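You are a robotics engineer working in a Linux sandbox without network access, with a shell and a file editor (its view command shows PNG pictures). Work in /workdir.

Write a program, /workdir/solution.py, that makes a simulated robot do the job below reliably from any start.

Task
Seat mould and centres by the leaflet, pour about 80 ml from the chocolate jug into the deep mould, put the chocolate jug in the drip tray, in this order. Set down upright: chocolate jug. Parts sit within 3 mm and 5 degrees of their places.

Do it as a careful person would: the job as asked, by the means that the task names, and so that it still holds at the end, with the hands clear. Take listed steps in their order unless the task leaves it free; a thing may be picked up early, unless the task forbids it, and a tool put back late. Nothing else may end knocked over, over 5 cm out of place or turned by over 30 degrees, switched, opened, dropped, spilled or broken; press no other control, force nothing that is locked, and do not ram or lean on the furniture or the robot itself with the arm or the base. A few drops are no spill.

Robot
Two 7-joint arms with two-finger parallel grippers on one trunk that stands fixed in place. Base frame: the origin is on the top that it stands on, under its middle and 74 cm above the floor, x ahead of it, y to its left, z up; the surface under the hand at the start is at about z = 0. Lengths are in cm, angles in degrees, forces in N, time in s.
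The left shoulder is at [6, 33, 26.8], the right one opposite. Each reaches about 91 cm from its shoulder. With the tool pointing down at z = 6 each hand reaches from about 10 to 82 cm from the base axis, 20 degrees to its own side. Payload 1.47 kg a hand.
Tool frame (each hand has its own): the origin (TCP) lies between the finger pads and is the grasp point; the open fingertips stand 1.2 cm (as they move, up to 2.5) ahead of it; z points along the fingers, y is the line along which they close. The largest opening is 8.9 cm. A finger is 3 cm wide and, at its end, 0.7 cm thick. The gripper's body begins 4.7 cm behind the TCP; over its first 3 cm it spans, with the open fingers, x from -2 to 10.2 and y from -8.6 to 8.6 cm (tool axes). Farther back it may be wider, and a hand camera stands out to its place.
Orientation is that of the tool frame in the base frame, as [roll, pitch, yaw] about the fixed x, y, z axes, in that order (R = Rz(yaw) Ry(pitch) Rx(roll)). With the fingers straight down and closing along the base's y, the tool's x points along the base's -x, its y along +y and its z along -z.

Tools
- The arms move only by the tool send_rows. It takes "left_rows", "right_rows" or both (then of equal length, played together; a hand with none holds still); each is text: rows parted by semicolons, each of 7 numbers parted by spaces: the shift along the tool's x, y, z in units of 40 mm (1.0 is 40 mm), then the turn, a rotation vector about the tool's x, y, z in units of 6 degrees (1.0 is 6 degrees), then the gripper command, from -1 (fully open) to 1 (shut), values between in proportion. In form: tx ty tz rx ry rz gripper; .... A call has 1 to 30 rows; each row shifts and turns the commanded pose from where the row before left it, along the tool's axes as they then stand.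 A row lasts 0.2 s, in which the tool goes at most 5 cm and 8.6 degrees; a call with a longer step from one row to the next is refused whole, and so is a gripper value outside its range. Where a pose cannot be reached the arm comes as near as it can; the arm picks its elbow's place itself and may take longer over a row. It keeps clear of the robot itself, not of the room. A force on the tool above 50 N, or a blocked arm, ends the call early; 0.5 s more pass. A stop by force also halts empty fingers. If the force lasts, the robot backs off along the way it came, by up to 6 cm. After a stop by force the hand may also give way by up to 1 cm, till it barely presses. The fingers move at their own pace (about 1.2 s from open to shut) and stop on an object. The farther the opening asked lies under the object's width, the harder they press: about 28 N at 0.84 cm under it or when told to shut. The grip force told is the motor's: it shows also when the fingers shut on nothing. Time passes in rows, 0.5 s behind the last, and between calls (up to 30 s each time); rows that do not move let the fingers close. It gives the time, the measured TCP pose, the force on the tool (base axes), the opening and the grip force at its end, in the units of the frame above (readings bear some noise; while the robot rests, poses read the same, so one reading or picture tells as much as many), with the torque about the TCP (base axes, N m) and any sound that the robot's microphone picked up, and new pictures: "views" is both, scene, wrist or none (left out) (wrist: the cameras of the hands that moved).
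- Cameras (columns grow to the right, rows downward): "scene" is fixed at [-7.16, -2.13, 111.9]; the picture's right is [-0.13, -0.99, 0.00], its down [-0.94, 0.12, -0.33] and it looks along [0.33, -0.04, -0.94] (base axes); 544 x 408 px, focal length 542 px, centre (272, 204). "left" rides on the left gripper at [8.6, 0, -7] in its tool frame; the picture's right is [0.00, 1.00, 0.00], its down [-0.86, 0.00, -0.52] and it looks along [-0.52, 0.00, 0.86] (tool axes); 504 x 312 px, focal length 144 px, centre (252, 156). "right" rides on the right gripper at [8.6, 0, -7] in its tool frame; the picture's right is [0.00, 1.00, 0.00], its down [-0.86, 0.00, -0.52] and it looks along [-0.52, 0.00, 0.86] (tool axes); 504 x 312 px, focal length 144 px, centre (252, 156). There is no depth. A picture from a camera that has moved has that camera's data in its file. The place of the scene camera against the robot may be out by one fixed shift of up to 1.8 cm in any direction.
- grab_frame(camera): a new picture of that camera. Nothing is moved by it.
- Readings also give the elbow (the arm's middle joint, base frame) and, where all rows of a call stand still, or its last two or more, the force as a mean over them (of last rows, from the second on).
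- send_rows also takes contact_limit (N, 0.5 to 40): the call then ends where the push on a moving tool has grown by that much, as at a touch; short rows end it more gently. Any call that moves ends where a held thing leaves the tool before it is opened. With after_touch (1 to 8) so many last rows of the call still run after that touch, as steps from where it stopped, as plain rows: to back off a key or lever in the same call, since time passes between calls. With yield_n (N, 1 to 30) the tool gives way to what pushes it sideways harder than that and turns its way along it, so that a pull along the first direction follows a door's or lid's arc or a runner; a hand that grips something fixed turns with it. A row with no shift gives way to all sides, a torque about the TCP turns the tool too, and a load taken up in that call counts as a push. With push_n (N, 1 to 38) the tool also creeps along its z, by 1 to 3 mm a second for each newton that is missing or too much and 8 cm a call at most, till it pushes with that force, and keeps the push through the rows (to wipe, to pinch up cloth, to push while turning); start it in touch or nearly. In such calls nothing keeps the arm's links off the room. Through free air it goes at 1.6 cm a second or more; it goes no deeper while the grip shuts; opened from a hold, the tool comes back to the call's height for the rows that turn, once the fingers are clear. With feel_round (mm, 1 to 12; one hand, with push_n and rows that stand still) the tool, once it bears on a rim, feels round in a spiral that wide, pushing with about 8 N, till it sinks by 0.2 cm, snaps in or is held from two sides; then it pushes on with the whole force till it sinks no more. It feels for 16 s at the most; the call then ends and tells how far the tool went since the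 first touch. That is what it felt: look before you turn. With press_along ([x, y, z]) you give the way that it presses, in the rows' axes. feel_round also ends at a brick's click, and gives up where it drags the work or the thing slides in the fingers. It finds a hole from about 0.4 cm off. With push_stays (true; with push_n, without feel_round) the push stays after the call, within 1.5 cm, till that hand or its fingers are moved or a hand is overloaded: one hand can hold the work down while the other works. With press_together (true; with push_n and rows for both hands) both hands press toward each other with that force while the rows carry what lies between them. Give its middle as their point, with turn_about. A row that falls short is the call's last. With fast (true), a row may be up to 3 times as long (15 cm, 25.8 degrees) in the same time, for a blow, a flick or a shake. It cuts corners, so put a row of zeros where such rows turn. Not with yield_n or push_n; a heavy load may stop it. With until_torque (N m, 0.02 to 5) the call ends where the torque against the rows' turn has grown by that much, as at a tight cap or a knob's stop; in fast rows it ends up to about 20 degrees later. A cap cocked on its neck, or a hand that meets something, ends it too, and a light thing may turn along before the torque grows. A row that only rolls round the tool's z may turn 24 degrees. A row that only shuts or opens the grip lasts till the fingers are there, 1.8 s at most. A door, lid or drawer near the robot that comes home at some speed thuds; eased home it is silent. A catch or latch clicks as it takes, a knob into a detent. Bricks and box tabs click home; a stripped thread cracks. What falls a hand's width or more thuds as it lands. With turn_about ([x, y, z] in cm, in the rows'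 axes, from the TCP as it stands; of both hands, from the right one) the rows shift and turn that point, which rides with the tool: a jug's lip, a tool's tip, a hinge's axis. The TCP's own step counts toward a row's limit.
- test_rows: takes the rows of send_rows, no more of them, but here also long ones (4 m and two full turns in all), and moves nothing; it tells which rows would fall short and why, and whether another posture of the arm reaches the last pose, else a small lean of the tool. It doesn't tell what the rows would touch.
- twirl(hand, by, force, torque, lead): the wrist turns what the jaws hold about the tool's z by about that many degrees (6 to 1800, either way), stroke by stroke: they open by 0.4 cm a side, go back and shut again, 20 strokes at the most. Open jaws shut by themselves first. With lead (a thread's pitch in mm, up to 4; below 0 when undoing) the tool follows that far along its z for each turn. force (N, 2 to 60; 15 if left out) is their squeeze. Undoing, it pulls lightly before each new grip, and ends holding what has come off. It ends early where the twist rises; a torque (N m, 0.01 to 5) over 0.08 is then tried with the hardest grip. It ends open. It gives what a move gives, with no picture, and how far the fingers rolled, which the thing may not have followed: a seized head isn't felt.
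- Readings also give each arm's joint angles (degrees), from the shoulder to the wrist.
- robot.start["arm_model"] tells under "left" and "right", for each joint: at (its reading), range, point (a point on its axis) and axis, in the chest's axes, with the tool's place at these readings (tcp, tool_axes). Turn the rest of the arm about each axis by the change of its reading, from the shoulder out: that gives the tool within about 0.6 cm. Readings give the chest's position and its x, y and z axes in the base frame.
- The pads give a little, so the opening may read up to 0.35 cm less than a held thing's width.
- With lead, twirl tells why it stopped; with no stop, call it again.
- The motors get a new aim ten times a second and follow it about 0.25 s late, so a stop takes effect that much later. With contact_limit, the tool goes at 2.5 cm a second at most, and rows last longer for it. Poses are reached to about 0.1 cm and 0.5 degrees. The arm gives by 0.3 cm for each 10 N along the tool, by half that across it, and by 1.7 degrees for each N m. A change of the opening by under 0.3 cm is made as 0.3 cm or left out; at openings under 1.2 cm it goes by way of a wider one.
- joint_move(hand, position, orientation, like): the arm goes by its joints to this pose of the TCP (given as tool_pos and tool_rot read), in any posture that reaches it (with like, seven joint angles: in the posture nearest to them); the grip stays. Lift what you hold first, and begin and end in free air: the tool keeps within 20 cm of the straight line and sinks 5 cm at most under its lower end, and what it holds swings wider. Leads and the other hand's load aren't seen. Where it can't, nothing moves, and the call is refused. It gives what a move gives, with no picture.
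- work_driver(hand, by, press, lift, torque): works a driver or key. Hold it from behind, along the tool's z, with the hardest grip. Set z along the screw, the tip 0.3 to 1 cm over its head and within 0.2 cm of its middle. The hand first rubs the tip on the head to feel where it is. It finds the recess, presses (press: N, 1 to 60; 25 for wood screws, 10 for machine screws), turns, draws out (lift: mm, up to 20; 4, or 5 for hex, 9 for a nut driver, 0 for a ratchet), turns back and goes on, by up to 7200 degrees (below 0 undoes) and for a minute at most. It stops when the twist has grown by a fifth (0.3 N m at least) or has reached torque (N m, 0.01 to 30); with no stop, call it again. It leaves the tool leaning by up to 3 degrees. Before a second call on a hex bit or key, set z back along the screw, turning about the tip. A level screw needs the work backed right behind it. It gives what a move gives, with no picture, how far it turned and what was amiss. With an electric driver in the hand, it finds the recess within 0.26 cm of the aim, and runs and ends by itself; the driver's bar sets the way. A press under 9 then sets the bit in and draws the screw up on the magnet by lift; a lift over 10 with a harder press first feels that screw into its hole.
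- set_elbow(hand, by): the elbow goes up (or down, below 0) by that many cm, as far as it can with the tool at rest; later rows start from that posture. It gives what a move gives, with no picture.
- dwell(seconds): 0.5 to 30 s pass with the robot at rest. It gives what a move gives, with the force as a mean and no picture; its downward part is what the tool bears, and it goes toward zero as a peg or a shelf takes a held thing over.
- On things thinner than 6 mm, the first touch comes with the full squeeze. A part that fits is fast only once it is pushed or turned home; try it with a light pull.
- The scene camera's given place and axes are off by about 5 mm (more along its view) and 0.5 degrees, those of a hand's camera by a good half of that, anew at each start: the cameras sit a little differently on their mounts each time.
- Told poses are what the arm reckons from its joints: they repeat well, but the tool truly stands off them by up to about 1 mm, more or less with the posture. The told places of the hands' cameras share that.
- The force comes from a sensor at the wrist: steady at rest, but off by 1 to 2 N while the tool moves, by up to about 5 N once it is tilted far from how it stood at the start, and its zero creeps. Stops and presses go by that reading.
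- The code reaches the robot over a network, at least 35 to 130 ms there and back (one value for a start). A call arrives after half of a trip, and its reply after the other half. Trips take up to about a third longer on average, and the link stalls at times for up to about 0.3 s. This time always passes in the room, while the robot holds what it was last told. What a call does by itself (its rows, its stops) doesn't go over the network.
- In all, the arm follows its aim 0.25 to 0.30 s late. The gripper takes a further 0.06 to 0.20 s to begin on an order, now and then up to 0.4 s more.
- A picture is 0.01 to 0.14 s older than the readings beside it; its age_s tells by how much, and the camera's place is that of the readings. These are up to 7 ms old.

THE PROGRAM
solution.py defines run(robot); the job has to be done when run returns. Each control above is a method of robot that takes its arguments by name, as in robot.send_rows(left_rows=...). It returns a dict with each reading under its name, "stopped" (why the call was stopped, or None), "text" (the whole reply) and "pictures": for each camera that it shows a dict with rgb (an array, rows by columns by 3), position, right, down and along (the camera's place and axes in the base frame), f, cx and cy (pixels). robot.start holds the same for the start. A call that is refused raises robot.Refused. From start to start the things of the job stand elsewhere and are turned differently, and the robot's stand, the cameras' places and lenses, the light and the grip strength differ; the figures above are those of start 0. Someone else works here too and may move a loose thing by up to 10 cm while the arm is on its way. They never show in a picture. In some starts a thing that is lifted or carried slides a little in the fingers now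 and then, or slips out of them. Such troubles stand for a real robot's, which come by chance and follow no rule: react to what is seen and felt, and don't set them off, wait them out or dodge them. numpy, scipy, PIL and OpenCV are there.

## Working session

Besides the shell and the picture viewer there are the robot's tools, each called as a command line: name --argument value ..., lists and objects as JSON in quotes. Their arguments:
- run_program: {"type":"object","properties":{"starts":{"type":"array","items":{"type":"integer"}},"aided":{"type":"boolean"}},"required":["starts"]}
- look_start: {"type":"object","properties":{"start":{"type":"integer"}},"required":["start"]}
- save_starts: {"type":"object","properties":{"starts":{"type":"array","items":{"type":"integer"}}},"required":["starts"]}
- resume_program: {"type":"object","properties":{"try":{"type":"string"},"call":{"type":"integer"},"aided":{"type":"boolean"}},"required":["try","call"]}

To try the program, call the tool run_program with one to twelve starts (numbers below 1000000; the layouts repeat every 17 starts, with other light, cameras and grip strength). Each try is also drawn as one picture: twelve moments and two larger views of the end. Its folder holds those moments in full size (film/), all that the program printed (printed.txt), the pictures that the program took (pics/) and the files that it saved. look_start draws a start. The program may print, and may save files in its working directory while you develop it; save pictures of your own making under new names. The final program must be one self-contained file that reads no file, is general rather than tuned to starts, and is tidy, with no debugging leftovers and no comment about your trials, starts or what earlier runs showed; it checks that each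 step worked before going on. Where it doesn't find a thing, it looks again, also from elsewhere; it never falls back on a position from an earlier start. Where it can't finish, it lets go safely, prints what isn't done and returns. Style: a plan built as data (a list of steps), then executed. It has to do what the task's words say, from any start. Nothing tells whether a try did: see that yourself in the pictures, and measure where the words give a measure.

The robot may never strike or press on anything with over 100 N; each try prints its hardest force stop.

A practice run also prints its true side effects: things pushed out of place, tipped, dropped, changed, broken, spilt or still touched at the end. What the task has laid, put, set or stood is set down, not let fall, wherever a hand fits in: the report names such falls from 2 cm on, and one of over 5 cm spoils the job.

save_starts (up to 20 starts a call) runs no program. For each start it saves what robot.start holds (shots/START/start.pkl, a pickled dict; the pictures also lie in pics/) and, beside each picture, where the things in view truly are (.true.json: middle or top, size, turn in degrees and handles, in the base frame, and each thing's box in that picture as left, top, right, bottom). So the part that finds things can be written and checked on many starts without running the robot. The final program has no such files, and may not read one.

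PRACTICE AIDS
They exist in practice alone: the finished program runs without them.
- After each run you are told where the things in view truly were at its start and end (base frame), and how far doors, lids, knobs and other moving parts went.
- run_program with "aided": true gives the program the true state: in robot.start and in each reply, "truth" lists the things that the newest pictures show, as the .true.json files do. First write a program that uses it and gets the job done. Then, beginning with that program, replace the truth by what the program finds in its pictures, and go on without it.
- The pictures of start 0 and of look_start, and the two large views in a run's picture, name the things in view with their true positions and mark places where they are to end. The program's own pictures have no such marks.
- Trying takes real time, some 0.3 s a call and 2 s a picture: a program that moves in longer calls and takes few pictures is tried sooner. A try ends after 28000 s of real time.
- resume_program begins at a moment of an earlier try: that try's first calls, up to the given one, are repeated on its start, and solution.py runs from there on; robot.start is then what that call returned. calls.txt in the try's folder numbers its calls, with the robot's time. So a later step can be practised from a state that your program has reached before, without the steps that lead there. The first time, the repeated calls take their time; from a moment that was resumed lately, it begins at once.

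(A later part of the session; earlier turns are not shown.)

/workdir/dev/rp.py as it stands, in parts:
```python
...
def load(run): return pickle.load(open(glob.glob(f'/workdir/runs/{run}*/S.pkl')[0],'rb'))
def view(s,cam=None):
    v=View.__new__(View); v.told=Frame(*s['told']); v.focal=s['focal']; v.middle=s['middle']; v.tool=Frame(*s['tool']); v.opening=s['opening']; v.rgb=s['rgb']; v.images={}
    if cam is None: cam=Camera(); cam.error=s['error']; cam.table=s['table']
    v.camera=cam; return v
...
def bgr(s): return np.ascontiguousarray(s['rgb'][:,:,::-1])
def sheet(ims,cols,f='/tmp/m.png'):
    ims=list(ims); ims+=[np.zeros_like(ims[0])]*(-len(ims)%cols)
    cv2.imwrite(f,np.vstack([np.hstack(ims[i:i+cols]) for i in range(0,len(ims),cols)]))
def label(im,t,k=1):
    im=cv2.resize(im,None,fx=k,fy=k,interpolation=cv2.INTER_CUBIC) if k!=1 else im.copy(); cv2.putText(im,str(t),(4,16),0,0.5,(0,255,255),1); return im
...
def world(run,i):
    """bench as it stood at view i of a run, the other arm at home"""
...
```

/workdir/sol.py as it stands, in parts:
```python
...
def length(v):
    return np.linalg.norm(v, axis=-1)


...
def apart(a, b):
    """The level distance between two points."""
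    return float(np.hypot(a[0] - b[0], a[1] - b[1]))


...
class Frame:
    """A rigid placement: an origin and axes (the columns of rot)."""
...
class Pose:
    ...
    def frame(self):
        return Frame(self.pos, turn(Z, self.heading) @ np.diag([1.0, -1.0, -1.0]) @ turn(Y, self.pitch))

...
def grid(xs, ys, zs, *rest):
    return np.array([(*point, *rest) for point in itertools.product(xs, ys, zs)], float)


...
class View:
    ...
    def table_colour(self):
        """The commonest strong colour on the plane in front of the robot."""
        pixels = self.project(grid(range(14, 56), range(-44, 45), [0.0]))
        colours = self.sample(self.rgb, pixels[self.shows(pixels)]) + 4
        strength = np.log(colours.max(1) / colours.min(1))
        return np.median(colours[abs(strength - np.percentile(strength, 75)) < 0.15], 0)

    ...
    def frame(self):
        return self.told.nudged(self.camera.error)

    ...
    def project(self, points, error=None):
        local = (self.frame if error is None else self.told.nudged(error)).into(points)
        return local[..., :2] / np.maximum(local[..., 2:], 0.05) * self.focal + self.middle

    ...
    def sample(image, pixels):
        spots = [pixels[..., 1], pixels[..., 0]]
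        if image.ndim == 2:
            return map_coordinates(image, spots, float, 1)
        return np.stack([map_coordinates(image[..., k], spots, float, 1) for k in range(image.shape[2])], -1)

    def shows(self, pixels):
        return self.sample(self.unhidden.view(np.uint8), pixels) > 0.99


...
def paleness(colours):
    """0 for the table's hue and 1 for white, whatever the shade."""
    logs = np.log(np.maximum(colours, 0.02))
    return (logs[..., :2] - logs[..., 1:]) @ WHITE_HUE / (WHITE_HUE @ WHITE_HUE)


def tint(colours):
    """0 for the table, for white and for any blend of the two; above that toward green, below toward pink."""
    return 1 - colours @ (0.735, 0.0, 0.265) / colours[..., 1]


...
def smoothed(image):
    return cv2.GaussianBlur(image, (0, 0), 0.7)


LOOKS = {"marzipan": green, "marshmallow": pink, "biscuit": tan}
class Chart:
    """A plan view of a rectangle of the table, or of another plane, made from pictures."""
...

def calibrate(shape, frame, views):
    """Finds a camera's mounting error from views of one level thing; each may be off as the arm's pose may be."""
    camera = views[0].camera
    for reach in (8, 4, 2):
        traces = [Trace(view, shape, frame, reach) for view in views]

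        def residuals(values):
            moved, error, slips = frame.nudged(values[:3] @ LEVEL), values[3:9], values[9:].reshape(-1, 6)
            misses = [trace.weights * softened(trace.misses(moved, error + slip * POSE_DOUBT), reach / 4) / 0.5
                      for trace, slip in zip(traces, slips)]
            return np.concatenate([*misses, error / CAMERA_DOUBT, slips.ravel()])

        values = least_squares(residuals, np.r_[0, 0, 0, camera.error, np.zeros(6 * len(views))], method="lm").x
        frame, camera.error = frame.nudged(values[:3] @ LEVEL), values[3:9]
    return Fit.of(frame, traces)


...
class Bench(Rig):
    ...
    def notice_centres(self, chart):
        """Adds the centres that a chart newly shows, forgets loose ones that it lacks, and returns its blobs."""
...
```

```bash
cd /workdir; grep -n "STEP\|SETBACK" runs/038_start314/log.txt | head -30; awk '/STEP seat a biscuit centre in row 1, place 3/{f=1} f' runs/038_start314/log.txt | head -40 | cut -c1-200
```

```text
1:   0.0 STEP find the things on the table (call 0)
19:  19.7 STEP check the left camera (call 17)
29:  40.1 STEP check the right camera (call 26)
38:  59.4 STEP read the leaflet (call 34)
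44:  70.1 STEP seat the mould on the carrier (call 38)
77: 112.6 STEP seat a marshmallow centre in row 1, place 4 (call 60)
108: 143.2 STEP seat a marshmallow centre in row 2, place 2 (call 80)
145: 179.2 STEP seat a marshmallow centre in row 2, place 3 (call 106)
177: 211.2 STEP seat a marshmallow centre in row 3, place 1 (call 127)
206: 254.3 SETBACK the left arm fell short of [ 13. -10.   4.]
276: 350.2 STEP seat a biscuit centre in row 1, place 1 (call 201)
315: 394.5 STEP seat a biscuit centre in row 1, place 3 (call 228)
331: 421.0 SETBACK the biscuit centre cannot be made out
344: 440.8 SETBACK the biscuit centre cannot be made out
357: 459.9 SETBACK the biscuit centre cannot be made out
368: 471.7 SETBACK the biscuit centre cannot be made out
381: 488.0 SETBACK the biscuit centre cannot be made out
392: 501.1 SETBACK the biscuit centre cannot be made out
407: 522.9 SETBACK the biscuit centre cannot be made out
420: 541.1 SETBACK the biscuit centre cannot be made out
431: 552.6 SETBACK the biscuit centre cannot be made out
442: 563.5 SETBACK the biscuit centre cannot be made out
454: 578.0 SETBACK the biscuit centre cannot be made out
467: 595.4 SETBACK the biscuit centre cannot be made out
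469: 597.7 STEP take the hands clear (call 357)
 394.5 STEP seat a biscuit centre in row 1, place 3 (call 228)
 398.5   #229 joint r [ 24.77 -11.16  10.77] h33 p-16 q[5, -13, 49, 146, 3, 61, 18] o2.72 g0.1 F[-0.1, 0.0, 0.1]   
 401.2   #230 joint r [ 48.01 -33.02  37.  ] h0 p10 q[-83, -46, 53, 113, 41, 90, -35] o2.72 g0.1 F[0.2, 0.0, -0.2]   
 402.4   #231 joint l [43.93 32.85 47.52] h0 p25 q[-3, -34, 2, 116, 1, 73, -1] o2.68 g0.1 F[-0.1, 0.0, 0.8]   
 404.9   #232 joint l [42.41 21.47 19.3 ] h6 p24 q[17, -30, 2, 160, -8, 26, 33] o2.68 g0.1 F[-0.1, 0.0, 0.6]   
 406.1   #233 joint l [39.32 22.42  9.65] h7 p10 q[16, -15, 2, 160, -8, 26, 32] o2.68 g0.1 F[0.2, -0.2, 0.4]   
 406.1   #234 look 58 observe<study<_studyw
 406.1     fit standing centre [58] s0.31/46 [45.9  25.06  1.  ] y0.0 t0.0 moved[-0.63  0.14  0.  ] true [49.8  6.6  1.9] y130.0 t0 d[-3.9  18.46]
 408.3   #235 joint l [39.32 22.44 23.05] h6 p10 q[7, -32, 12, 148, 2, 54, 23] o2.68 g0.1 F[-0.2, 0.0, 0.2]   
 411.6   #236 joint l [54.2  19.39 23.02] h144 p30 q[47, 38, -42, 72, 10, 105, 150] o2.68 g0.1 F[0.0, 0.3, -0.7]   
 412.9   #237 joint l [54.16 19.38  5.65] h144 p30 q[49, 49, -40, 85, 18, 84, 149] o2.68 g0.1 F[0.0, 0.4, -1.4]   
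 412.9   #238 look 59 observe<study<_studyw
 415.4   #239 joint l [54.13 19.36 22.95] h144 p30 q[45, 37, -39, 72, 9, 105, 151] o2.68 g0.0 F[-0.3, 0.3, -0.7]   
 418.4   #240 joint l [37.35 22.65 22.92] h14 p30 q[7, -50, 21, 164, -4, 39, 41] o2.68 g0.1 F[0.1, -0.3, 0.5]   
 421.0   #241 joint l [37.39 22.67  5.68] h14 p30 q[54, 6, -3, 162, 88, -27, -25] o2.68 g0.0 F[-0.4, 0.6, 0.7]   
 421.0   #242 look 60 observe<study<_studyw
 421.0 SETBACK the biscuit centre cannot be made out
 423.4   #243 send_ l [37.42 22.6   9.68] h14 p30 q o2.68 g0.1 F[0.1, -0.1, 0.5]   play<follow<line
 426.8   #244 joint l [44.98 20.92  9.62] h29 p10 q[18, -2, 2, 146, -15, 31, 61] o2.68 g0.1 F[-0.1, -0.1, 0.6]   
 426.8   #245 look 61 observe<study<_studyw
 426.8     fit standing centre [61] s0.17/24 [51.66 24.54  1.  ] y0.0 t0.0 moved[-0.17  0.14  0.  ] true [49.8  6.6  1.9] y130.0 t0 d[ 1.86 17.94]
 428.4   #246 joint l [47.91 19.95 20.88] h28 p21 q[18, -18, 2, 146, -14, 30, 61] o2.68 g0.1 F[-0.1, 0.1, 1.1]   
 431.8   #247 joint l [62.36 16.44 19.35] h144 p15 q[39, 44, -37, 65, 18, 92, 150] o2.68 g0.1 F[-0.1, -0.1, -0.4]   
 432.9   #248 joint l [59.43 18.94  5.63] h144 p30 q[40, 59, -36, 66, 18, 92, 150] o2.68 g0.0 F[-0.4, 0.0, -0.6]   
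 432.9   #249 look 62 observe<study<_studyw
 434.8   #250 joint l [59.45 18.9  23.01] h144 p30 q[32, 51, -30, 44, 10, 115, 152] o2.68 g0.1 F[0.9, 0.4, -0.9]   
 438.0   #251 joint l [42.65 22.09 22.99] h14 p30 q[6, -35, 17, 156, -14, 33, 46] o2.68 g0.1 F[0.0, -0.3, 0.7]   
 440.8   #252 joint l [42.68 22.16  5.63] h14 p30 q[40, 12, 4, 152, 88, -26, -34] o2.68 g0.3 F[-0.3, -0.3, 0.7]   
 440.8   #253 look 63 observe<study<_studyw
 440.8 SETBACK the biscuit centre cannot be made out
 443.5   #254 send_ l [42.67 22.09 10.68] h14 p30 q o2.68 g0.0 F[-0.1, -0.1, 0.4]   play<follow<line
 447.0   #255 joint l [45.45 20.92  9.59] h30 p10 q[30, -2, -10, 145, -16, 31, 62] o2.68 g0.2 F[-0.1, 0.0, -0.2]   
 447.0   #256 look 64 observe<study<_studyw
 447.0     fit standing centre [64] s0.29/45 [50.52 24.65  1.  ] y0.0 t0.0 moved[0.67 0.01 0.  ] true [49.8  6.6  1.9] y130.0 t0 d[ 0.72 18.05]
 449.5   #257 joint l [48.12 19.34 20.54] h29 p18 q[29, -16, -9, 145, -15, 31, 61] o2.68 g0.1 F[-0.2, -0.2, 0.7]   
 452.9   #258 joint l [60.25 16.5  18.5 ] h144 p15 q[44, 40, -39, 74, 19, 88, 149] o2.68 g0.1 F[-0.2, 0.0, 0.1]   
 454.1   #259 joint l [57.47 19.19  5.67] h144 p30 q[44, 56, -40, 74, 20, 89, 149] o2.68 g0.0 F[-0.4, 0.1, -0.7]   
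 454.1   #260 look 65 observe<study<_studyw
 456.0   #261 joint l [60.59 16.22 31.85] h143 p0 q[44, 25, -39, 74, 19, 88, 149] o2.68 g0.0 F[0.0, 0.0, 0.6]   
 458.5   #262 joint l [46.96 17.23 27.72] h31 p50 q[22, -29, 5, 152, -66, 28, 122] o2.68 g0.0 F[-0.3, -0.7, 1.1]   
```

```bash
cd /workdir && cat dev/rp.py
```

```text
"""replay helpers for S.pkl written by dev/log.py"""
import pickle,sys,glob,os
from sol import *
np.set_printoptions(suppress=True,precision=2,linewidth=200)
def load(run): return pickle.load(open(glob.glob(f'/workdir/runs/{run}*/S.pkl')[0],'rb'))
def view(s,cam=None):
    v=View.__new__(View); v.told=Frame(*s['told']); v.focal=s['focal']; v.middle=s['middle']; v.tool=Frame(*s['tool']); v.opening=s['opening']; v.rgb=s['rgb']; v.images={}
    if cam is None: cam=Camera(); cam.error=s['error']; cam.table=s['table']
    v.camera=cam; return v
def true(s,name,pos=None):
    c=[t for t in s['truth'] or [] if name in t['name']]
    return c[0] if pos is None else min(c,key=lambda t:apart(t.get('centre',t.get('top')),pos))
class Fake:
    class Refused(Exception): pass
    def __init__(s,n=0): s.start=pickle.load(open(f'/workdir/shots/{n}/start.pkl','rb'))
def bench_at(s,n=0):
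    b=Bench(Fake(n))
    for name,pos,rot in s['things']: b.things.append(Thing(name,Frame(pos,rot),PARTS.get(name,(MOULD_REST,) if name=='rest' else (CENTRE,))))
    return b
def bgr(s): return np.ascontiguousarray(s['rgb'][:,:,::-1])
def sheet(ims,cols,f='/tmp/m.png'):
    ims=list(ims); ims+=[np.zeros_like(ims[0])]*(-len(ims)%cols)
    cv2.imwrite(f,np.vstack([np.hstack(ims[i:i+cols]) for i in range(0,len(ims),cols)]))
def label(im,t,k=1):
    im=cv2.resize(im,None,fx=k,fy=k,interpolation=cv2.INTER_CUBIC) if k!=1 else im.copy(); cv2.putText(im,str(t),(4,16),0,0.5,(0,255,255),1); return im
def crop(s,p,r=40,k=3,t=''):
    u,v=view(s).project(np.array(p,float)).round().astype(int); im=cv2.copyMakeBorder(bgr(s),300,300,300,300,0); u=np.clip(u,-200,700);v=np.clip(v,-200,500)
    return label(im[v+300-r:v+300+r,u+300-r:u+300+r],t,k)
class Sim:
    """kinematic stand-in for the robot: prints what is asked"""
    class Refused(Exception): pass
    def __init__(s,run):
        s.start=pickle.load(open(glob.glob(f'/workdir/runs/{run}*/start.pkl')[0],'rb')); s.quiet=False
    def put(s,arm,q):
        f=arm.model.tools(np.array(q,float)[None])[0]; h=arm.hand
        r={f'{h}_tool_pos':f.pos,f'{h}_tool_rot':Rotation.from_matrix(f.rot).as_euler('xyz',degrees=True),f'{h}_joint angles':np.array(q,float),'stopped':None}
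        s.b.readings.update(r); return r
    def joint_move(s,hand,position,orientation,like):
        a=s.b.arms[hand=='right']; p=Pose.of(a.model.tools(np.array(like)[None])[0])
        if not s.quiet: print(' joint',hand,np.round(like).astype(int),p.pos,f'h{p.heading:.0f} p{p.pitch:.0f} stray {a.stray(a.posture,np.array(like)):.1f}')
        return s.put(a,like)
    def send_rows(s,left_rows=None,right_rows=None,**k):
        a=s.b.arms[left_rows is None]; f=a.frame; fs=[]
        for r in (left_rows or right_rows).split(';'):
            v=np.array(r.split(),float); f=f.nudged(np.r_[v[:3]*4,v[3:6]*6]); fs.append(f)
        q=a.model.track(a.posture,fs)[-1]; p=Pose.of(f)
        if not s.quiet: print(' rows',a.hand,len(fs),q.round().astype(int),p.pos,f'h{p.heading:.0f} p{p.pitch:.0f}')
        return s.put(a,q)
    def dwell(s,seconds): return {}
def world(run,i):
    """bench as it stood at view i of a run, the other arm at home"""
    s=load(run)[i]; r=Sim(run); b=r.b=Bench(r)
    for name,pos,rot in s['things']: b.things.append(Thing(name,Frame(pos,rot),PARTS.get(name,(MOULD_REST,) if name=='rest' else (CENTRE,))))
    b.fixtures+=[Thing('wall',Frame(*w),(WALL,)) for w in s['walls']]
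    b.table=Thing('table',Frame(*s['top'][:2]),(Prism(*s['top'][2:],-1.,0.),))
    for a in b.arms:
        if a.hand==s['hand']: r.put(a,s['q']); b.active=a; a.asked=s['opening']
        else: r.put(a,a.easiest(a.home)[0])
    return b,b.active,s
```

```bash
cd /workdir && ./py - <<'E'
from rp import *
S=load('038_start314')
for t in S[57]['things']: print(t[0],t[1].round(1),round(Frame(t[1],t[2]).yaw))
ims=[]
for i in (58,59,60,61):
    im=bgr(S[i]); v=view(S[i])
    for t in S[i]['things']:
        if t[0] in LOOKS:
            u,w=v.project(t[1]).round().astype(int); cv2.circle(im,(u,w),3,(0,0,255),1)
    ims.append(label(im,i))
sheet(ims,2)
for i in (12,57,58,61,64,70,80,93): print(i,[(t[0][:4],t[1][:2].round().tolist()) for t in S[i]['things'] if t[0]=='biscuit'])
E
```

```text
leaflet [61.5 22.5  0. ] -6
carrier [50.7 -1.   0. ] 70
board [20.9  4.9  0. ] 0
tray [ 91. -11.   0.] 28
mould [50.7 -0.9  0.6] 70
jug [71.5 -8.   0. ] -72
rest [80. 12.  0.] 174
marzipan [24.2 24.7  1. ] 0
marzipan [13.2 17.5  1. ] 0
marzipan [21.5 16.9  1. ] 0
marzipan [28.9  7.8  1.8] 0
marshmallow [51.7 -8.6  1.9] 0
marshmallow [49.8  6.7  1.9] 0
marshmallow [49.9 -3.   1.9] 0
marshmallow [51.6  1.2  1.9] 0
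biscuit [44.9 -6.2  1.9] -15
biscuit [16.4  4.4  1.8] 0
biscuit [20.4  5.   1.8] 0
biscuit [ 7.4 13.2  1. ] 0
biscuit [83.2 23.3  1. ] 0
biscuit [85.2 34.   1. ] 0
biscuit [89.6 35.6  1. ] 0
biscuit [59.6 40.8  1. ] 0
biscuit [64.4 43.6  1. ] 0
biscuit [54.  44.3  1. ] 0
biscuit [49.6 44.4  1. ] 0
biscuit [95.2 44.   1. ] 0
biscuit [92.8 40.8  1. ] 0
biscuit [88.4 33.   1. ] 0
biscuit [86.6 28.8  1. ] 0
biscuit [75.2 39.1  1. ] 0
biscuit [58.8 43.5  1. ] 0
biscuit [75.2 42.4  1. ] 0
biscuit [67.5 43.6  1. ] 0
biscuit [71.2 42.8  1. ] 0
biscuit [46.5 23.3  1. ] 0
12 [('bisc', [33.0, 10.0]), ('bisc', [16.0, 4.0]), ('bisc', [20.0, 5.0]), ('bisc', [7.0, 13.0]), ('bisc', [83.0, 23.0]), ('bisc', [85.0, 34.0]), ('bisc', [90.0, 36.0]), ('bisc', [60.0, 41.0]), ('bisc', [64.0, 44.0]), ('bisc', [54.0, 44.0]), ('bisc', [50.0, 44.0]), ('bisc', [95.0, 44.0]), ('bisc', [93.0, 41.0]), ('bisc', [88.0, 33.0]), ('bisc', [87.0, 29.0]), ('bisc', [75.0, 39.0]), ('bisc', [59.0, 44.0]), ('bisc', [75.0, 42.0]), ('bisc', [68.0, 44.0]), ('bisc', [71.0, 43.0])]
57 [('bisc', [45.0, -6.0]), ('bisc', [16.0, 4.0]), ('bisc', [20.0, 5.0]), ('bisc', [7.0, 13.0]), ('bisc', [83.0, 23.0]), ('bisc', [85.0, 34.0]), ('bisc', [90.0, 36.0]), ('bisc', [60.0, 41.0]), ('bisc', [64.0, 44.0]), ('bisc', [54.0, 44.0]), ('bisc', [50.0, 44.0]), ('bisc', [95.0, 44.0]), ('bisc', [93.0, 41.0]), ('bisc', [88.0, 33.0]), ('bisc', [87.0, 29.0]), ('bisc', [75.0, 39.0]), ('bisc', [59.0, 44.0]), ('bisc', [75.0, 42.0]), ('bisc', [68.0, 44.0]), ('bisc', [71.0, 43.0]), ('bisc', [46.0, 23.0])]
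58 [('bisc', [45.0, -6.0]), ('bisc', [16.0, 4.0]), ('bisc', [20.0, 5.0]), ('bisc', [7.0, 13.0]), ('bisc', [83.0, 23.0]), ('bisc', [85.0, 34.0]), ('bisc', [90.0, 36.0]), ('bisc', [60.0, 41.0]), ('bisc', [64.0, 44.0]), ('bisc', [54.0, 44.0]), ('bisc', [50.0, 44.0]), ('bisc', [95.0, 44.0]), ('bisc', [93.0, 41.0]), ('bisc', [88.0, 33.0]), ('bisc', [87.0, 29.0]), ('bisc', [75.0, 39.0]), ('bisc', [59.0, 44.0]), ('bisc', [75.0, 42.0]), ('bisc', [68.0, 44.0]), ('bisc', [71.0, 43.0]), ('bisc', [46.0, 23.0])]
61 [('bisc', [45.0, -6.0]), ('bisc', [16.0, 4.0]), ('bisc', [20.0, 5.0]), ('bisc', [7.0, 13.0]), ('bisc', [83.0, 23.0]), ('bisc', [85.0, 34.0]), ('bisc', [90.0, 36.0]), ('bisc', [60.0, 41.0]), ('bisc', [64.0, 44.0]), ('bisc', [54.0, 44.0]), ('bisc', [50.0, 44.0]), ('bisc', [95.0, 44.0]), ('bisc', [93.0, 41.0]), ('bisc', [88.0, 33.0]), ('bisc', [87.0, 29.0]), ('bisc', [75.0, 39.0]), ('bisc', [59.0, 44.0]), ('bisc', [75.0, 42.0]), ('bisc', [68.0, 44.0]), ('bisc', [71.0, 43.0]), ('bisc', [47.0, 25.0]), ('bisc', [44.0, 25.0]), ('bisc', [51.0, 24.0]), ('bisc', [41.0, 28.0])]
64 [('bisc', [45.0, -6.0]), ('bisc', [16.0, 4.0]), ('bisc', [20.0, 5.0]), ('bisc', [7.0, 13.0]), ('bisc', [83.0, 23.0]), ('bisc', [85.0, 34.0]), ('bisc', [90.0, 36.0]), ('bisc', [60.0, 41.0]), ('bisc', [64.0, 44.0]), ('bisc', [54.0, 44.0]), ('bisc', [50.0, 44.0]), ('bisc', [95.0, 44.0]), ('bisc', [93.0, 41.0]), ('bisc', [88.0, 33.0]), ('bisc', [87.0, 29.0]), ('bisc', [75.0, 39.0]), ('bisc', [59.0, 44.0]), ('bisc', [75.0, 42.0]), ('bisc', [68.0, 44.0]), ('bisc', [71.0, 43.0]), ('bisc', [47.0, 25.0]), ('bisc', [52.0, 24.0]), ('bisc', [41.0, 28.0]), ('bisc', [59.0, 24.0]), ('bisc', [56.0, 24.0])]
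70 [('bisc', [45.0, -6.0]), ('bisc', [16.0, 4.0]), ('bisc', [20.0, 5.0]), ('bisc', [7.0, 13.0]), ('bisc', [83.0, 23.0]), ('bisc', [85.0, 34.0]), ('bisc', [90.0, 36.0]), ('bisc', [60.0, 41.0]), ('bisc', [64.0, 44.0]), ('bisc', [54.0, 44.0]), ('bisc', [50.0, 44.0]), ('bisc', [95.0, 44.0]), ('bisc', [93.0, 41.0]), ('bisc', [88.0, 33.0]), ('bisc', [87.0, 29.0]), ('bisc', [75.0, 39.0]), ('bisc', [59.0, 44.0]), ('bisc', [75.0, 42.0]), ('bisc', [68.0, 44.0]), ('bisc', [71.0, 43.0]), ('bisc', [47.0, 25.0]), ('bisc', [41.0, 28.0]), ('bisc', [59.0, 24.0]), ('bisc', [56.0, 24.0]), ('bisc', [42.0, 25.0]), ('bisc', [52.0, 24.0]), ('bisc', [64.0, 23.0])]
80 [('bisc', [45.0, -6.0]), ('bisc', [16.0, 4.0]), ('bisc', [20.0, 5.0]), ('bisc', [7.0, 13.0]), ('bisc', [83.0, 23.0]), ('bisc', [85.0, 34.0]), ('bisc', [90.0, 36.0]), ('bisc', [60.0, 41.0]), ('bisc', [64.0, 44.0]), ('bisc', [54.0, 44.0]), ('bisc', [50.0, 44.0]), ('bisc', [95.0, 44.0]), ('bisc', [93.0, 41.0]), ('bisc', [88.0, 33.0]), ('bisc', [87.0, 29.0]), ('bisc', [75.0, 39.0]), ('bisc', [59.0, 44.0]), ('bisc', [75.0, 42.0]), ('bisc', [68.0, 44.0]), ('bisc', [71.0, 43.0]), ('bisc', [47.0, 25.0]), ('bisc', [41.0, 28.0]), ('bisc', [59.0, 24.0]), ('bisc', [56.0, 24.0]), ('bisc', [42.0, 25.0]), ('bisc', [53.0, 24.0]), ('bisc', [64.0, 23.0])]
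93 [('bisc', [45.0, -6.0]), ('bisc', [16.0, 4.0]), ('bisc', [20.0, 5.0]), ('bisc', [7.0, 13.0]), ('bisc', [83.0, 23.0]), ('bisc', [85.0, 34.0]), ('bisc', [90.0, 36.0]), ('bisc', [60.0, 41.0]), ('bisc', [64.0, 44.0]), ('bisc', [54.0, 44.0]), ('bisc', [50.0, 44.0]), ('bisc', [95.0, 44.0]), ('bisc', [93.0, 41.0]), ('bisc', [88.0, 33.0]), ('bisc', [87.0, 29.0]), ('bisc', [75.0, 39.0]), ('bisc', [59.0, 44.0]), ('bisc', [75.0, 42.0]), ('bisc', [68.0, 44.0]), ('bisc', [71.0, 43.0]), ('bisc', [41.0, 28.0]), ('bisc', [59.0, 24.0]), ('bisc', [56.0, 24.0]), ('bisc', [42.0, 25.0]), ('bisc', [53.0, 24.0]), ('bisc', [64.0, 23.0])]
```

View /tmp/m.png

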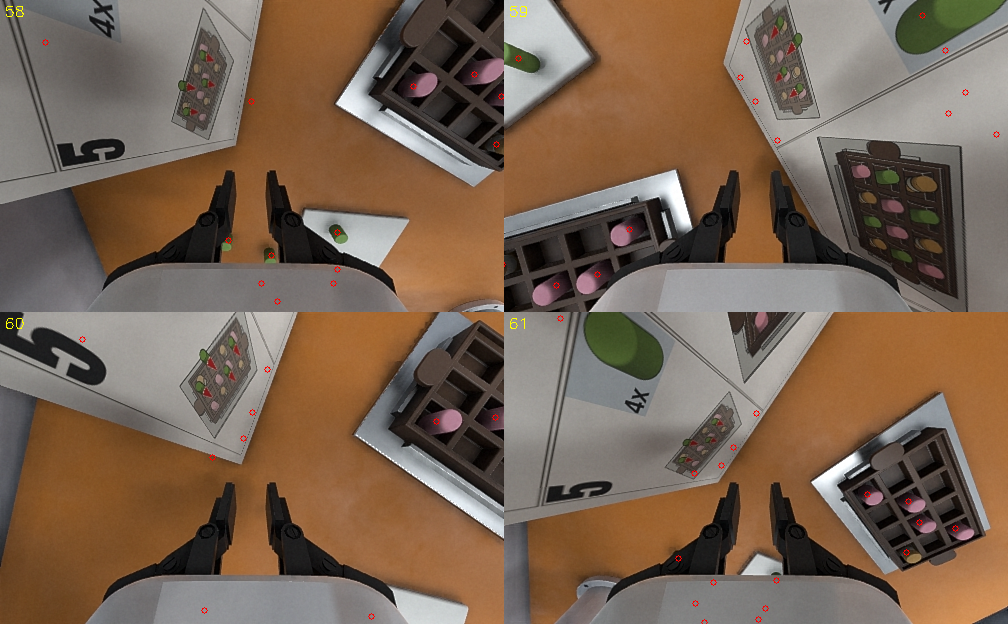

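```bash
cd /workdir && cat > dev/blobs.py <<'E'
"""false and missed centres of the survey, replayed"""
from rp import *
import sol
def replay(run):
    S=load(run); n=next(i for i,s in enumerate(S) if 'calibrate' in s['tag'] or s['things']); 
    b,a,s=world(run,n); b.things=[t for t in b.things if t.name not in LOOKS]
    views=[view(x) for x in S[:n]]
    b.notice_centres(Chart(views,step=0.4))
    T=[t for t in b.robot.start['truth'] if 'centre' in t['name']]
    false=[(c.name[:5],*c.frame.pos[:2].round().astype(int).tolist()) for c in b.centres if not any(c.name in t['name'] and apart(t['centre'],c.frame.pos)<2.2 for t in T)]
    miss=[(t['name'][:5],t['centre'][:2]) for t in T if not any(c.name in t['name'] and apart(t['centre'],c.frame.pos)<2.2 for c in b.centres)]
    print(run,n,len(T),len(b.centres),'false',false,'miss',miss,flush=True)
for r in sys.argv[1:] or sorted(os.path.basename(d) for d in glob.glob('runs/029_*')+glob.glob('runs/03[6-9]_*')+glob.glob('runs/04*')): 
    if os.path.exists(f'runs/{r}/S.pkl'): replay(r)
E
./py dev/blobs.py 2>&1 | cut -c1-260
```

```text
029_start207 8 12 11 false [('marsh', -7, 1)] miss [('biscu', [29.3, 48.5]), ('biscu', [26.7, 33.9])]
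029_start208 8 12 12 false [] miss []
029_start209 8 12 12 false [] miss []
029_start210 8 12 12 false [] miss []
029_start211 8 12 12 false [] miss []
029_start212 8 12 12 false [] miss []
029_start213 8 12 12 false [] miss []
029_start214 8 12 9 false [] miss [('biscu', [35.4, 36.7]), ('biscu', [32.4, 31.1]), ('biscu', [32.2, 25.0])]
036_start204 8 12 12 false [] miss []
036_start205 8 12 11 false [] miss [('biscu', [27.6, 35.3])]
036_start206 8 12 14 false [('biscu', -1, 67), ('biscu', -1, 60)] miss []
036_start215 8 12 12 false [] miss []
036_start216 8 12 12 false [] miss []
036_start217 8 12 12 false [] miss []
036_start218 8 12 14 false [('marsh', -7, 1), ('biscu', -5, 62), ('biscu', 0, 56), ('biscu', -2, 62)] miss [('biscu', [30.7, 23.6]), ('biscu', [23.6, 20.3])]
036_start219 8 12 12 false [] miss []
036_start220 8 12 12 false [] miss []
038_start307 8 12 11 false [] miss [('biscu', [27.7, 35.3])]
038_start309 8 12 12 false [] miss []
038_start310 8 12 12 false [] miss []
038_start311 8 12 12 false [] miss []
038_start312 8 12 12 false [] miss []
038_start314 8 12 28 false [('biscu', 83, 23), ('biscu', 85, 34), ('biscu', 90, 36), ('biscu', 60, 41), ('biscu', 64, 44), ('biscu', 54, 44), ('biscu', 50, 44), ('biscu', 95, 44), ('biscu', 93, 41), ('biscu', 88, 33), ('biscu', 87, 29), ('biscu', 75, 39), ('bi
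038_start317 8 12 12 false [] miss []
038_start318 8 12 12 false [] miss []
038_start319 8 12 12 false [] miss []
```

```bash
cd /workdir && cat > dev/hues.py <<'E'
from rp import *
runs=sorted(os.path.basename(d) for d in glob.glob('runs/029_*')+glob.glob('runs/03[6-9]_*')+glob.glob('runs/04*') if os.path.exists(d+'/S.pkl'))
def vals(v,P):
    px=v.project(P); ok=v.shows(px)
    c=v.sample(smoothed(v.colours),px[ok]); return np.stack([tint(c),paleness(c),c[:,1]],1)
for r in runs:
    S=load(r); T=pickle.load(open(f'runs/{r}/start.pkl','rb'))['truth']
    out=r[-3:]
    for hand in ('left','right'):
        B=[];M=[];W=[];Bo=[];G=[]
        for s in S[2:16]:
            if s['hand']!=hand: continue
            v=view(s)
            for name,L in (('biscuit',B),('marsh',M),('marzi',G)):
                P=np.array([np.array(t['centre'])+0.95*Z for t in T if name in t['name']]); P=P[length(P-v.frame.pos)<50]
                L.append(vals(v,P))
            th={t[0]:Frame(t[1],t[2]) for t in S[20]['things']}
            W.append(vals(v,th['leaflet'].out(grid(range(-19,20,2),[0.8,1.5,3],[0]))))
        f=lambda L:'%5.2f %4.2f %4.2f'%tuple(np.median(np.concatenate(L),0)) if sum(map(len,L)) else '      -        '
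        out+=f' |{hand[0]} B {f(B)} paper {f(W)} M {f(M)[:5]} G {f(G)[:5]}'
    print(out)
E
./py dev/hues.py
```

```text
207 |l B  0.07 0.49 1.72 paper -0.03 0.83 1.37 M -0.26 G  0.25 |r B  0.08 0.43 1.41 paper -0.02 0.92 1.51 M -0.23 G  0.32
208 |l B  0.05 0.53 1.40 paper -0.02 0.99 1.43 M -0.25 G  0.29 |r B  0.09 0.42 1.35 paper -0.00 0.89 1.44 M -0.22 G  0.33
209 |l B  0.08 0.41 1.45 paper -0.00 0.92 1.57 M       G  0.33 |r B  0.06 0.49 1.30 paper -0.02 0.98 1.47 M -0.26 G  0.34
210 |l B  0.06 0.50 1.48 paper -0.02 0.96 1.56 M -0.26 G  0.33 |r B  0.09 0.39 1.35 paper -0.00 0.82 1.14 M -0.22 G  0.34
211 |l B  0.07 0.48 1.42 paper -0.02 0.98 1.63 M -0.25 G  0.32 |r B  0.08 0.45 1.52 paper -0.01 0.98 1.73 M -0.24 G  0.33
212 |l B  0.09 0.34 1.39 paper  0.02 0.87 1.53 M -0.20 G  0.28 |r B  0.06 0.48 1.31 paper -0.03 0.99 1.41 M -0.27 G  0.31
213 |l B  0.08 0.45 1.44 paper -0.01 0.97 1.75 M -0.23 G  0.33 |r B  0.09 0.40 1.54 paper  0.01 0.92 1.75 M -0.22 G  0.34
214 |l B  0.06 0.54 1.31 paper -0.03 0.96 1.41 M -0.26 G  0.30 |r B  0.08 0.44 1.52 paper -0.02 0.94 1.49 M -0.16 G  0.31
204 |l B  0.07 0.47 1.55 paper -0.02 0.94 1.59 M -0.24 G  0.29 |r B  0.09 0.39 1.48 paper  0.00 0.91 1.52 M -0.23 G  0.34
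205 |l B  0.07 0.43 1.44 paper -0.02 0.92 1.56 M -0.24 G  0.31 |r B  0.08 0.41 1.45 paper -0.01 0.95 1.48 M -0.26 G  0.33
206 |l B  0.05 0.56 1.18 paper -0.03 0.99 1.60 M -0.24 G  0.30 |r B  0.07 0.42 1.39 paper -0.02 0.94 1.66 M -0.24 G  0.32
215 |l B  0.08 0.45 1.49 paper -0.01 0.95 1.77 M -0.24 G  0.30 |r B  0.08 0.37 1.27 paper  0.01 0.88 1.50 M -0.23 G  0.30
216 |l B  0.05 0.58 1.58 paper -0.01 0.94 1.70 M -0.20 G  0.25 |r B  0.08 0.42 1.33 paper -0.01 0.85 1.38 M -0.22 G  0.33
217 |l B  0.07 0.46 1.38 paper -0.02 0.99 1.89 M -0.27 G  0.32 |r B  0.07 0.45 1.31 paper -0.01 0.95 1.57 M -0.26 G  0.33
218 |l B  0.05 0.48 1.38 paper -0.04 0.90 1.31 M -0.27 G  0.28 |r B  0.07 0.45 1.55 paper -0.03 0.94 1.43 M -0.24 G  0.32
219 |l B  0.08 0.44 1.51 paper -0.00 0.93 1.63 M -0.23 G  0.33 |r B  0.09 0.40 1.53 paper  0.01 0.92 1.58 M -0.17 G  0.31
220 |l B  0.07 0.44 1.44 paper -0.01 0.95 1.60 M -0.23 G  0.31 |r B  0.09 0.40 1.33 paper  0.01 0.91 1.47 M -0.22 G  0.35
307 |l B  0.07 0.45 1.47 paper -0.02 0.94 1.55 M -0.25 G  0.32 |r B  0.08 0.41 1.38 paper -0.01 0.92 1.46 M -0.24 G  0.32
309 |l B  0.06 0.47 1.48 paper -0.03 0.98 1.64 M -0.26 G  0.26 |r B  0.07 0.47 1.52 paper -0.01 0.93 1.70 M -0.22 G  0.32
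310 |l B  0.03 0.69 1.24 paper -0.03 0.97 1.50 M -0.25 G  0.22 |r B  0.08 0.42 1.41 paper  0.01 0.89 1.54 M -0.21 G  0.32
311 |l B  0.09 0.36 1.35 paper  0.01 0.89 1.47 M       G  0.35 |r B  0.05 0.53 1.28 paper -0.02 0.98 1.31 M -0.23 G  0.33
312 |l B  0.06 0.48 1.32 paper -0.02 0.96 1.60 M -0.23 G  0.25 |r B  0.07 0.43 1.57 paper -0.01 0.91 1.38 M -0.22 G  0.33
314 |l B  0.11 0.22 1.17 paper  0.07 0.75 1.38 M -0.16 G  0.37 |r B  0.06 0.46 1.41 paper -0.01 0.98 1.57 M -0.25 G  0.32
317 |l B  0.08 0.42 1.47 paper -0.01 0.91 1.50 M -0.24 G  0.32 |r B  0.07 0.41 1.21 paper -0.00 0.92 1.45 M -0.14 G  0.33
318 |l B  0.06 0.51 1.39 paper -0.02 0.95 1.59 M -0.24 G  0.29 |r B  0.07 0.51 1.64 paper -0.01 0.95 1.64 M -0.15 G  0.29
319 |l B  0.06 0.47 1.20 paper -0.02 0.99 1.66 M -0.28 G  0.32 |r B  0.07 0.42 1.22 paper -0.00 0.93 1.49 M -0.25 G  0.34
```

```bash
cd /workdir && ./py - <<'E'
from rp import *
S=load('038_start314')
print([ (s['hand'][0],view(s).table_colour()) for s in S[:12]], S[20]['table'],S[0]['table'],S[1]['table'])
sheet([label(bgr(S[i]),i) for i in (0,1,2,3)],2)
E
```

```text
[('l', array([158.6 , 105.19,  62.13])), ('r', array([132. ,  83. ,  39.6])), ('l', array([136.34,  92.03,  56.  ])), ('l', array([142.35,  91.74,  47.38])), ('l', array([185.21, 127.86,  81.31])), ('r', array([141.28,  89.  ,  42.41])), ('r', array([134.69,  84.49,  40.16])), ('r', array([147.11,  93.9 ,  48.29])), ('l', array([133.71,  85.07,  41.42])), ('l', array([172.33, 118.03,  73.95])), ('l', array([135.43,  86.68,  44.06])), ('r', array([128.37,  80.73,  38.43]))] [158.6  105.19  62.13] [158.6  105.19  62.13] [132.   83.   39.6]
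```

View /tmp/m.png

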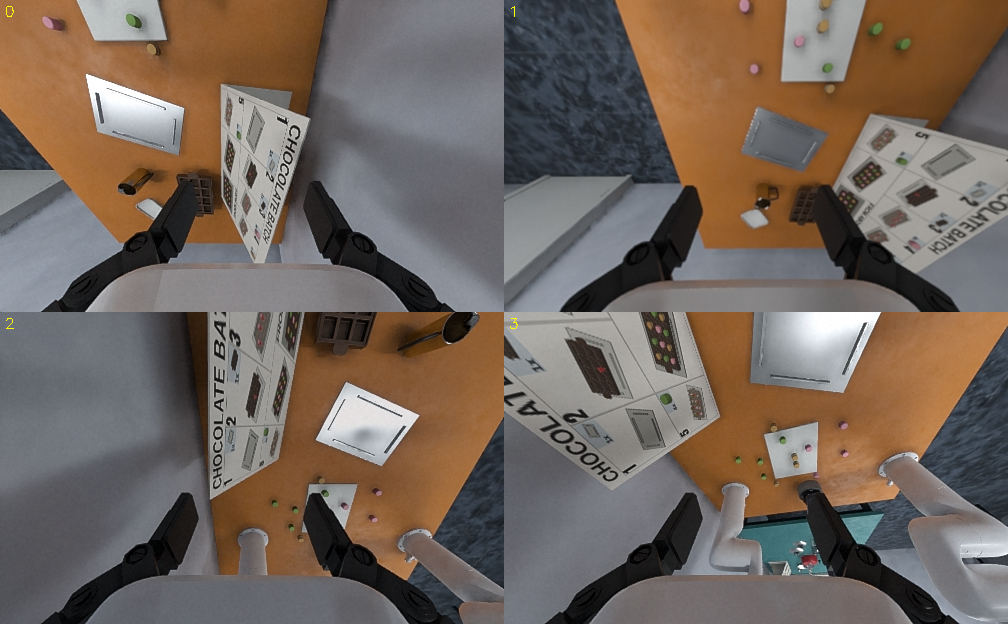

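```bash
cd /workdir && cat > dev/hues2.py <<'E'
from rp import *
runs=sorted(os.path.basename(d) for d in glob.glob('runs/029_*')+glob.glob('runs/03[6-9]_*')+glob.glob('runs/04*') if os.path.exists(d+'/S.pkl'))
def raw(v,P):
    px=v.project(P); ok=v.shows(px); return v.sample(smoothed(v.rgb+4.0),px[ok])
R={}
for r in runs:
    S=load(r); T=pickle.load(open(f'runs/{r}/start.pkl','rb'))['truth']
    for hand in ('left','right'):
        L={k:[] for k in ('biscuit','marsh','marzi','paper','board','table')}
        for s in S[2:16]:
            if s['hand']!=hand: continue
            v=view(s)
            for name in ('biscuit','marsh','marzi'):
                P=np.array([np.array(t['centre'])+0.95*Z for t in T if name in t['name']]); P=P[length(P-v.frame.pos)<50]
                L[name].append(raw(v,P))
            th={t[0]:Frame(t[1],t[2]) for t in S[20]['things']}
            L['paper'].append(raw(v,th['leaflet'].out(grid(range(-19,20,2),[0.8,1.5,3],[0]))))
            L['board'].append(raw(v,th['board'].out(grid(range(-9,10,2),range(-7,8,2),[0.8]))))
            L['table'].append(v.table_colour()[None])
        E=np.array([view(s).table_colour() for s in S[:8] if s['hand']==hand]); st=np.log(E[:,0]/E[:,2])
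        V=[view(s) for s in S[:8] if s['hand']==hand]
        C=np.concatenate([raw(v,grid(range(14, 56), range(-44, 45), [0.0])) for v in V]); cs=np.log(C.max(1)/C.min(1))
        pool=lambda p,w:np.median(C[abs(cs-np.percentile(cs,p))<w],0)
        for k,tab in dict(first=E[0],med=np.median(E,0),strong=E[st.argmax()],pool75=pool(75,0.15),pool85=pool(85,0.1),pool70=pool(70,0.1)).items():
            row=[]
            for n in L:
                c=np.concatenate(L[n])/tab
                row+=[np.median(tint(c)),np.median(paleness(c)),np.median(c[:,1])] if len(c) else [np.nan]*3
            R.setdefault(k,[]).append(row)
np.set_printoptions(precision=3)
print(list(L))
for k,A in R.items():
    A=np.array(A); print(k); print(' mean',np.nanmean(A,0)); print(' sd  ',np.nanstd(A,0)); print(' min ',np.nanmin(A,0)); print(' max ',np.nanmax(A,0))
E
./py dev/hues2.py
```

```text
['biscuit', 'marsh', 'marzi', 'paper', 'board', 'table']
first
 mean [ 0.072  0.45   1.408 -0.232  0.911  1.434  0.312  0.591  1.492 -0.011  0.932  1.535 -0.004  1.013  1.82  -0.01   0.068  1.003]
 sd   [0.014 0.066 0.119 0.031 0.051 0.148 0.029 0.071 0.132 0.016 0.048 0.133 0.017 0.043 0.164 0.006 0.049 0.063]
 min  [ 0.028  0.221  1.169 -0.282  0.715  1.029  0.216  0.361  1.221 -0.043  0.747  1.143 -0.035  0.808  1.443 -0.021 -0.056  0.874]
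 max  [ 0.111  0.686  1.719 -0.14   0.97   1.699  0.368  0.783  1.742  0.065  0.994  1.888  0.074  1.065  2.127  0.009  0.179  1.181]
med
 mean [ 0.096  0.322  1.373 -0.184  0.782  1.397  0.336  0.463  1.455  0.032  0.804  1.499  0.042  0.885  1.774  0.003 -0.06   0.977]
 sd   [0.022 0.113 0.101 0.046 0.106 0.127 0.033 0.116 0.108 0.03  0.099 0.134 0.033 0.092 0.133 0.01  0.061 0.035]
 min  [ 0.047  0.157  1.104 -0.266  0.557  1.055  0.233  0.28   1.206 -0.024  0.638  1.139 -0.019  0.737  1.442 -0.021 -0.236  0.895]
 max  [ 0.135  0.637  1.631 -0.085  0.966  1.581  0.384  0.734  1.683  0.082  0.984  1.737  0.096  1.054  2.017  0.022  0.05   1.05 ]
strong
 mean [ 0.071  0.453  1.414 -0.233  0.915  1.44   0.312  0.595  1.498 -0.012  0.936  1.541 -0.005  1.017  1.828 -0.011  0.071  1.007]
 sd   [0.013 0.058 0.113 0.029 0.042 0.15  0.028 0.063 0.13  0.012 0.04  0.129 0.013 0.032 0.162 0.005 0.046 0.062]
 min  [ 0.028  0.358  1.179 -0.282  0.775  1.029  0.216  0.48   1.221 -0.043  0.82   1.143 -0.035  0.945  1.443 -0.021 -0.006  0.89 ]
 max  [ 0.092  0.686  1.719 -0.14   0.97   1.699  0.348  0.783  1.742  0.017  0.994  1.888  0.023  1.065  2.127  0.001  0.179  1.181]
pool75
 mean [ 0.09   0.344  1.386 -0.195  0.808  1.413  0.331  0.485  1.468  0.023  0.826  1.513  0.033  0.908  1.79  -0.001 -0.038  0.986]
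 sd   [0.019 0.108 0.103 0.041 0.1   0.129 0.032 0.112 0.109 0.027 0.092 0.14  0.029 0.088 0.133 0.004 0.052 0.041]
 min  [ 0.054  0.196  1.113 -0.262  0.553  1.073  0.24   0.329  1.231 -0.023  0.654  1.151 -0.015  0.779  1.494 -0.009 -0.172  0.89 ]
 max  [ 0.122  0.612  1.664 -0.086  0.954  1.592  0.377  0.709  1.637  0.063  0.981  1.79   0.077  1.045  2.068  0.01   0.043  1.089]
pool85
 mean [ 0.082  0.406  1.442 -0.213  0.868  1.468  0.322  0.547  1.528  0.007  0.888  1.573  0.015  0.97   1.864 -0.003  0.024  1.026]
 sd   [0.016 0.075 0.102 0.034 0.066 0.132 0.03  0.08  0.113 0.018 0.059 0.127 0.02  0.052 0.142 0.003 0.037 0.038]
 min  [ 0.046  0.303  1.182 -0.265  0.656  1.087  0.232  0.411  1.262 -0.027  0.744  1.222 -0.018  0.876  1.554 -0.015 -0.082  0.956]
 max  [ 0.107  0.648  1.683 -0.111  0.963  1.667  0.362  0.745  1.736  0.037  0.987  1.797  0.047  1.051  2.168  0.005  0.114  1.107]
pool70
 mean [ 0.094  0.315  1.367 -0.185  0.779  1.396  0.336  0.457  1.448  0.032  0.798  1.493  0.042  0.879  1.766  0.001 -0.067  0.973]
 sd   [0.016 0.104 0.105 0.039 0.096 0.128 0.029 0.106 0.11  0.024 0.091 0.147 0.026 0.084 0.134 0.003 0.049 0.045]
 min  [ 0.064  0.177  1.097 -0.257  0.537  1.069  0.252  0.31   1.214 -0.016  0.615  1.134 -0.011  0.762  1.495 -0.009 -0.211  0.874]
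 max  [ 0.122  0.562  1.646 -0.073  0.932  1.572  0.376  0.663  1.604  0.068  0.965  1.769  0.078  1.029  2.036  0.007  0.021  1.069]
```

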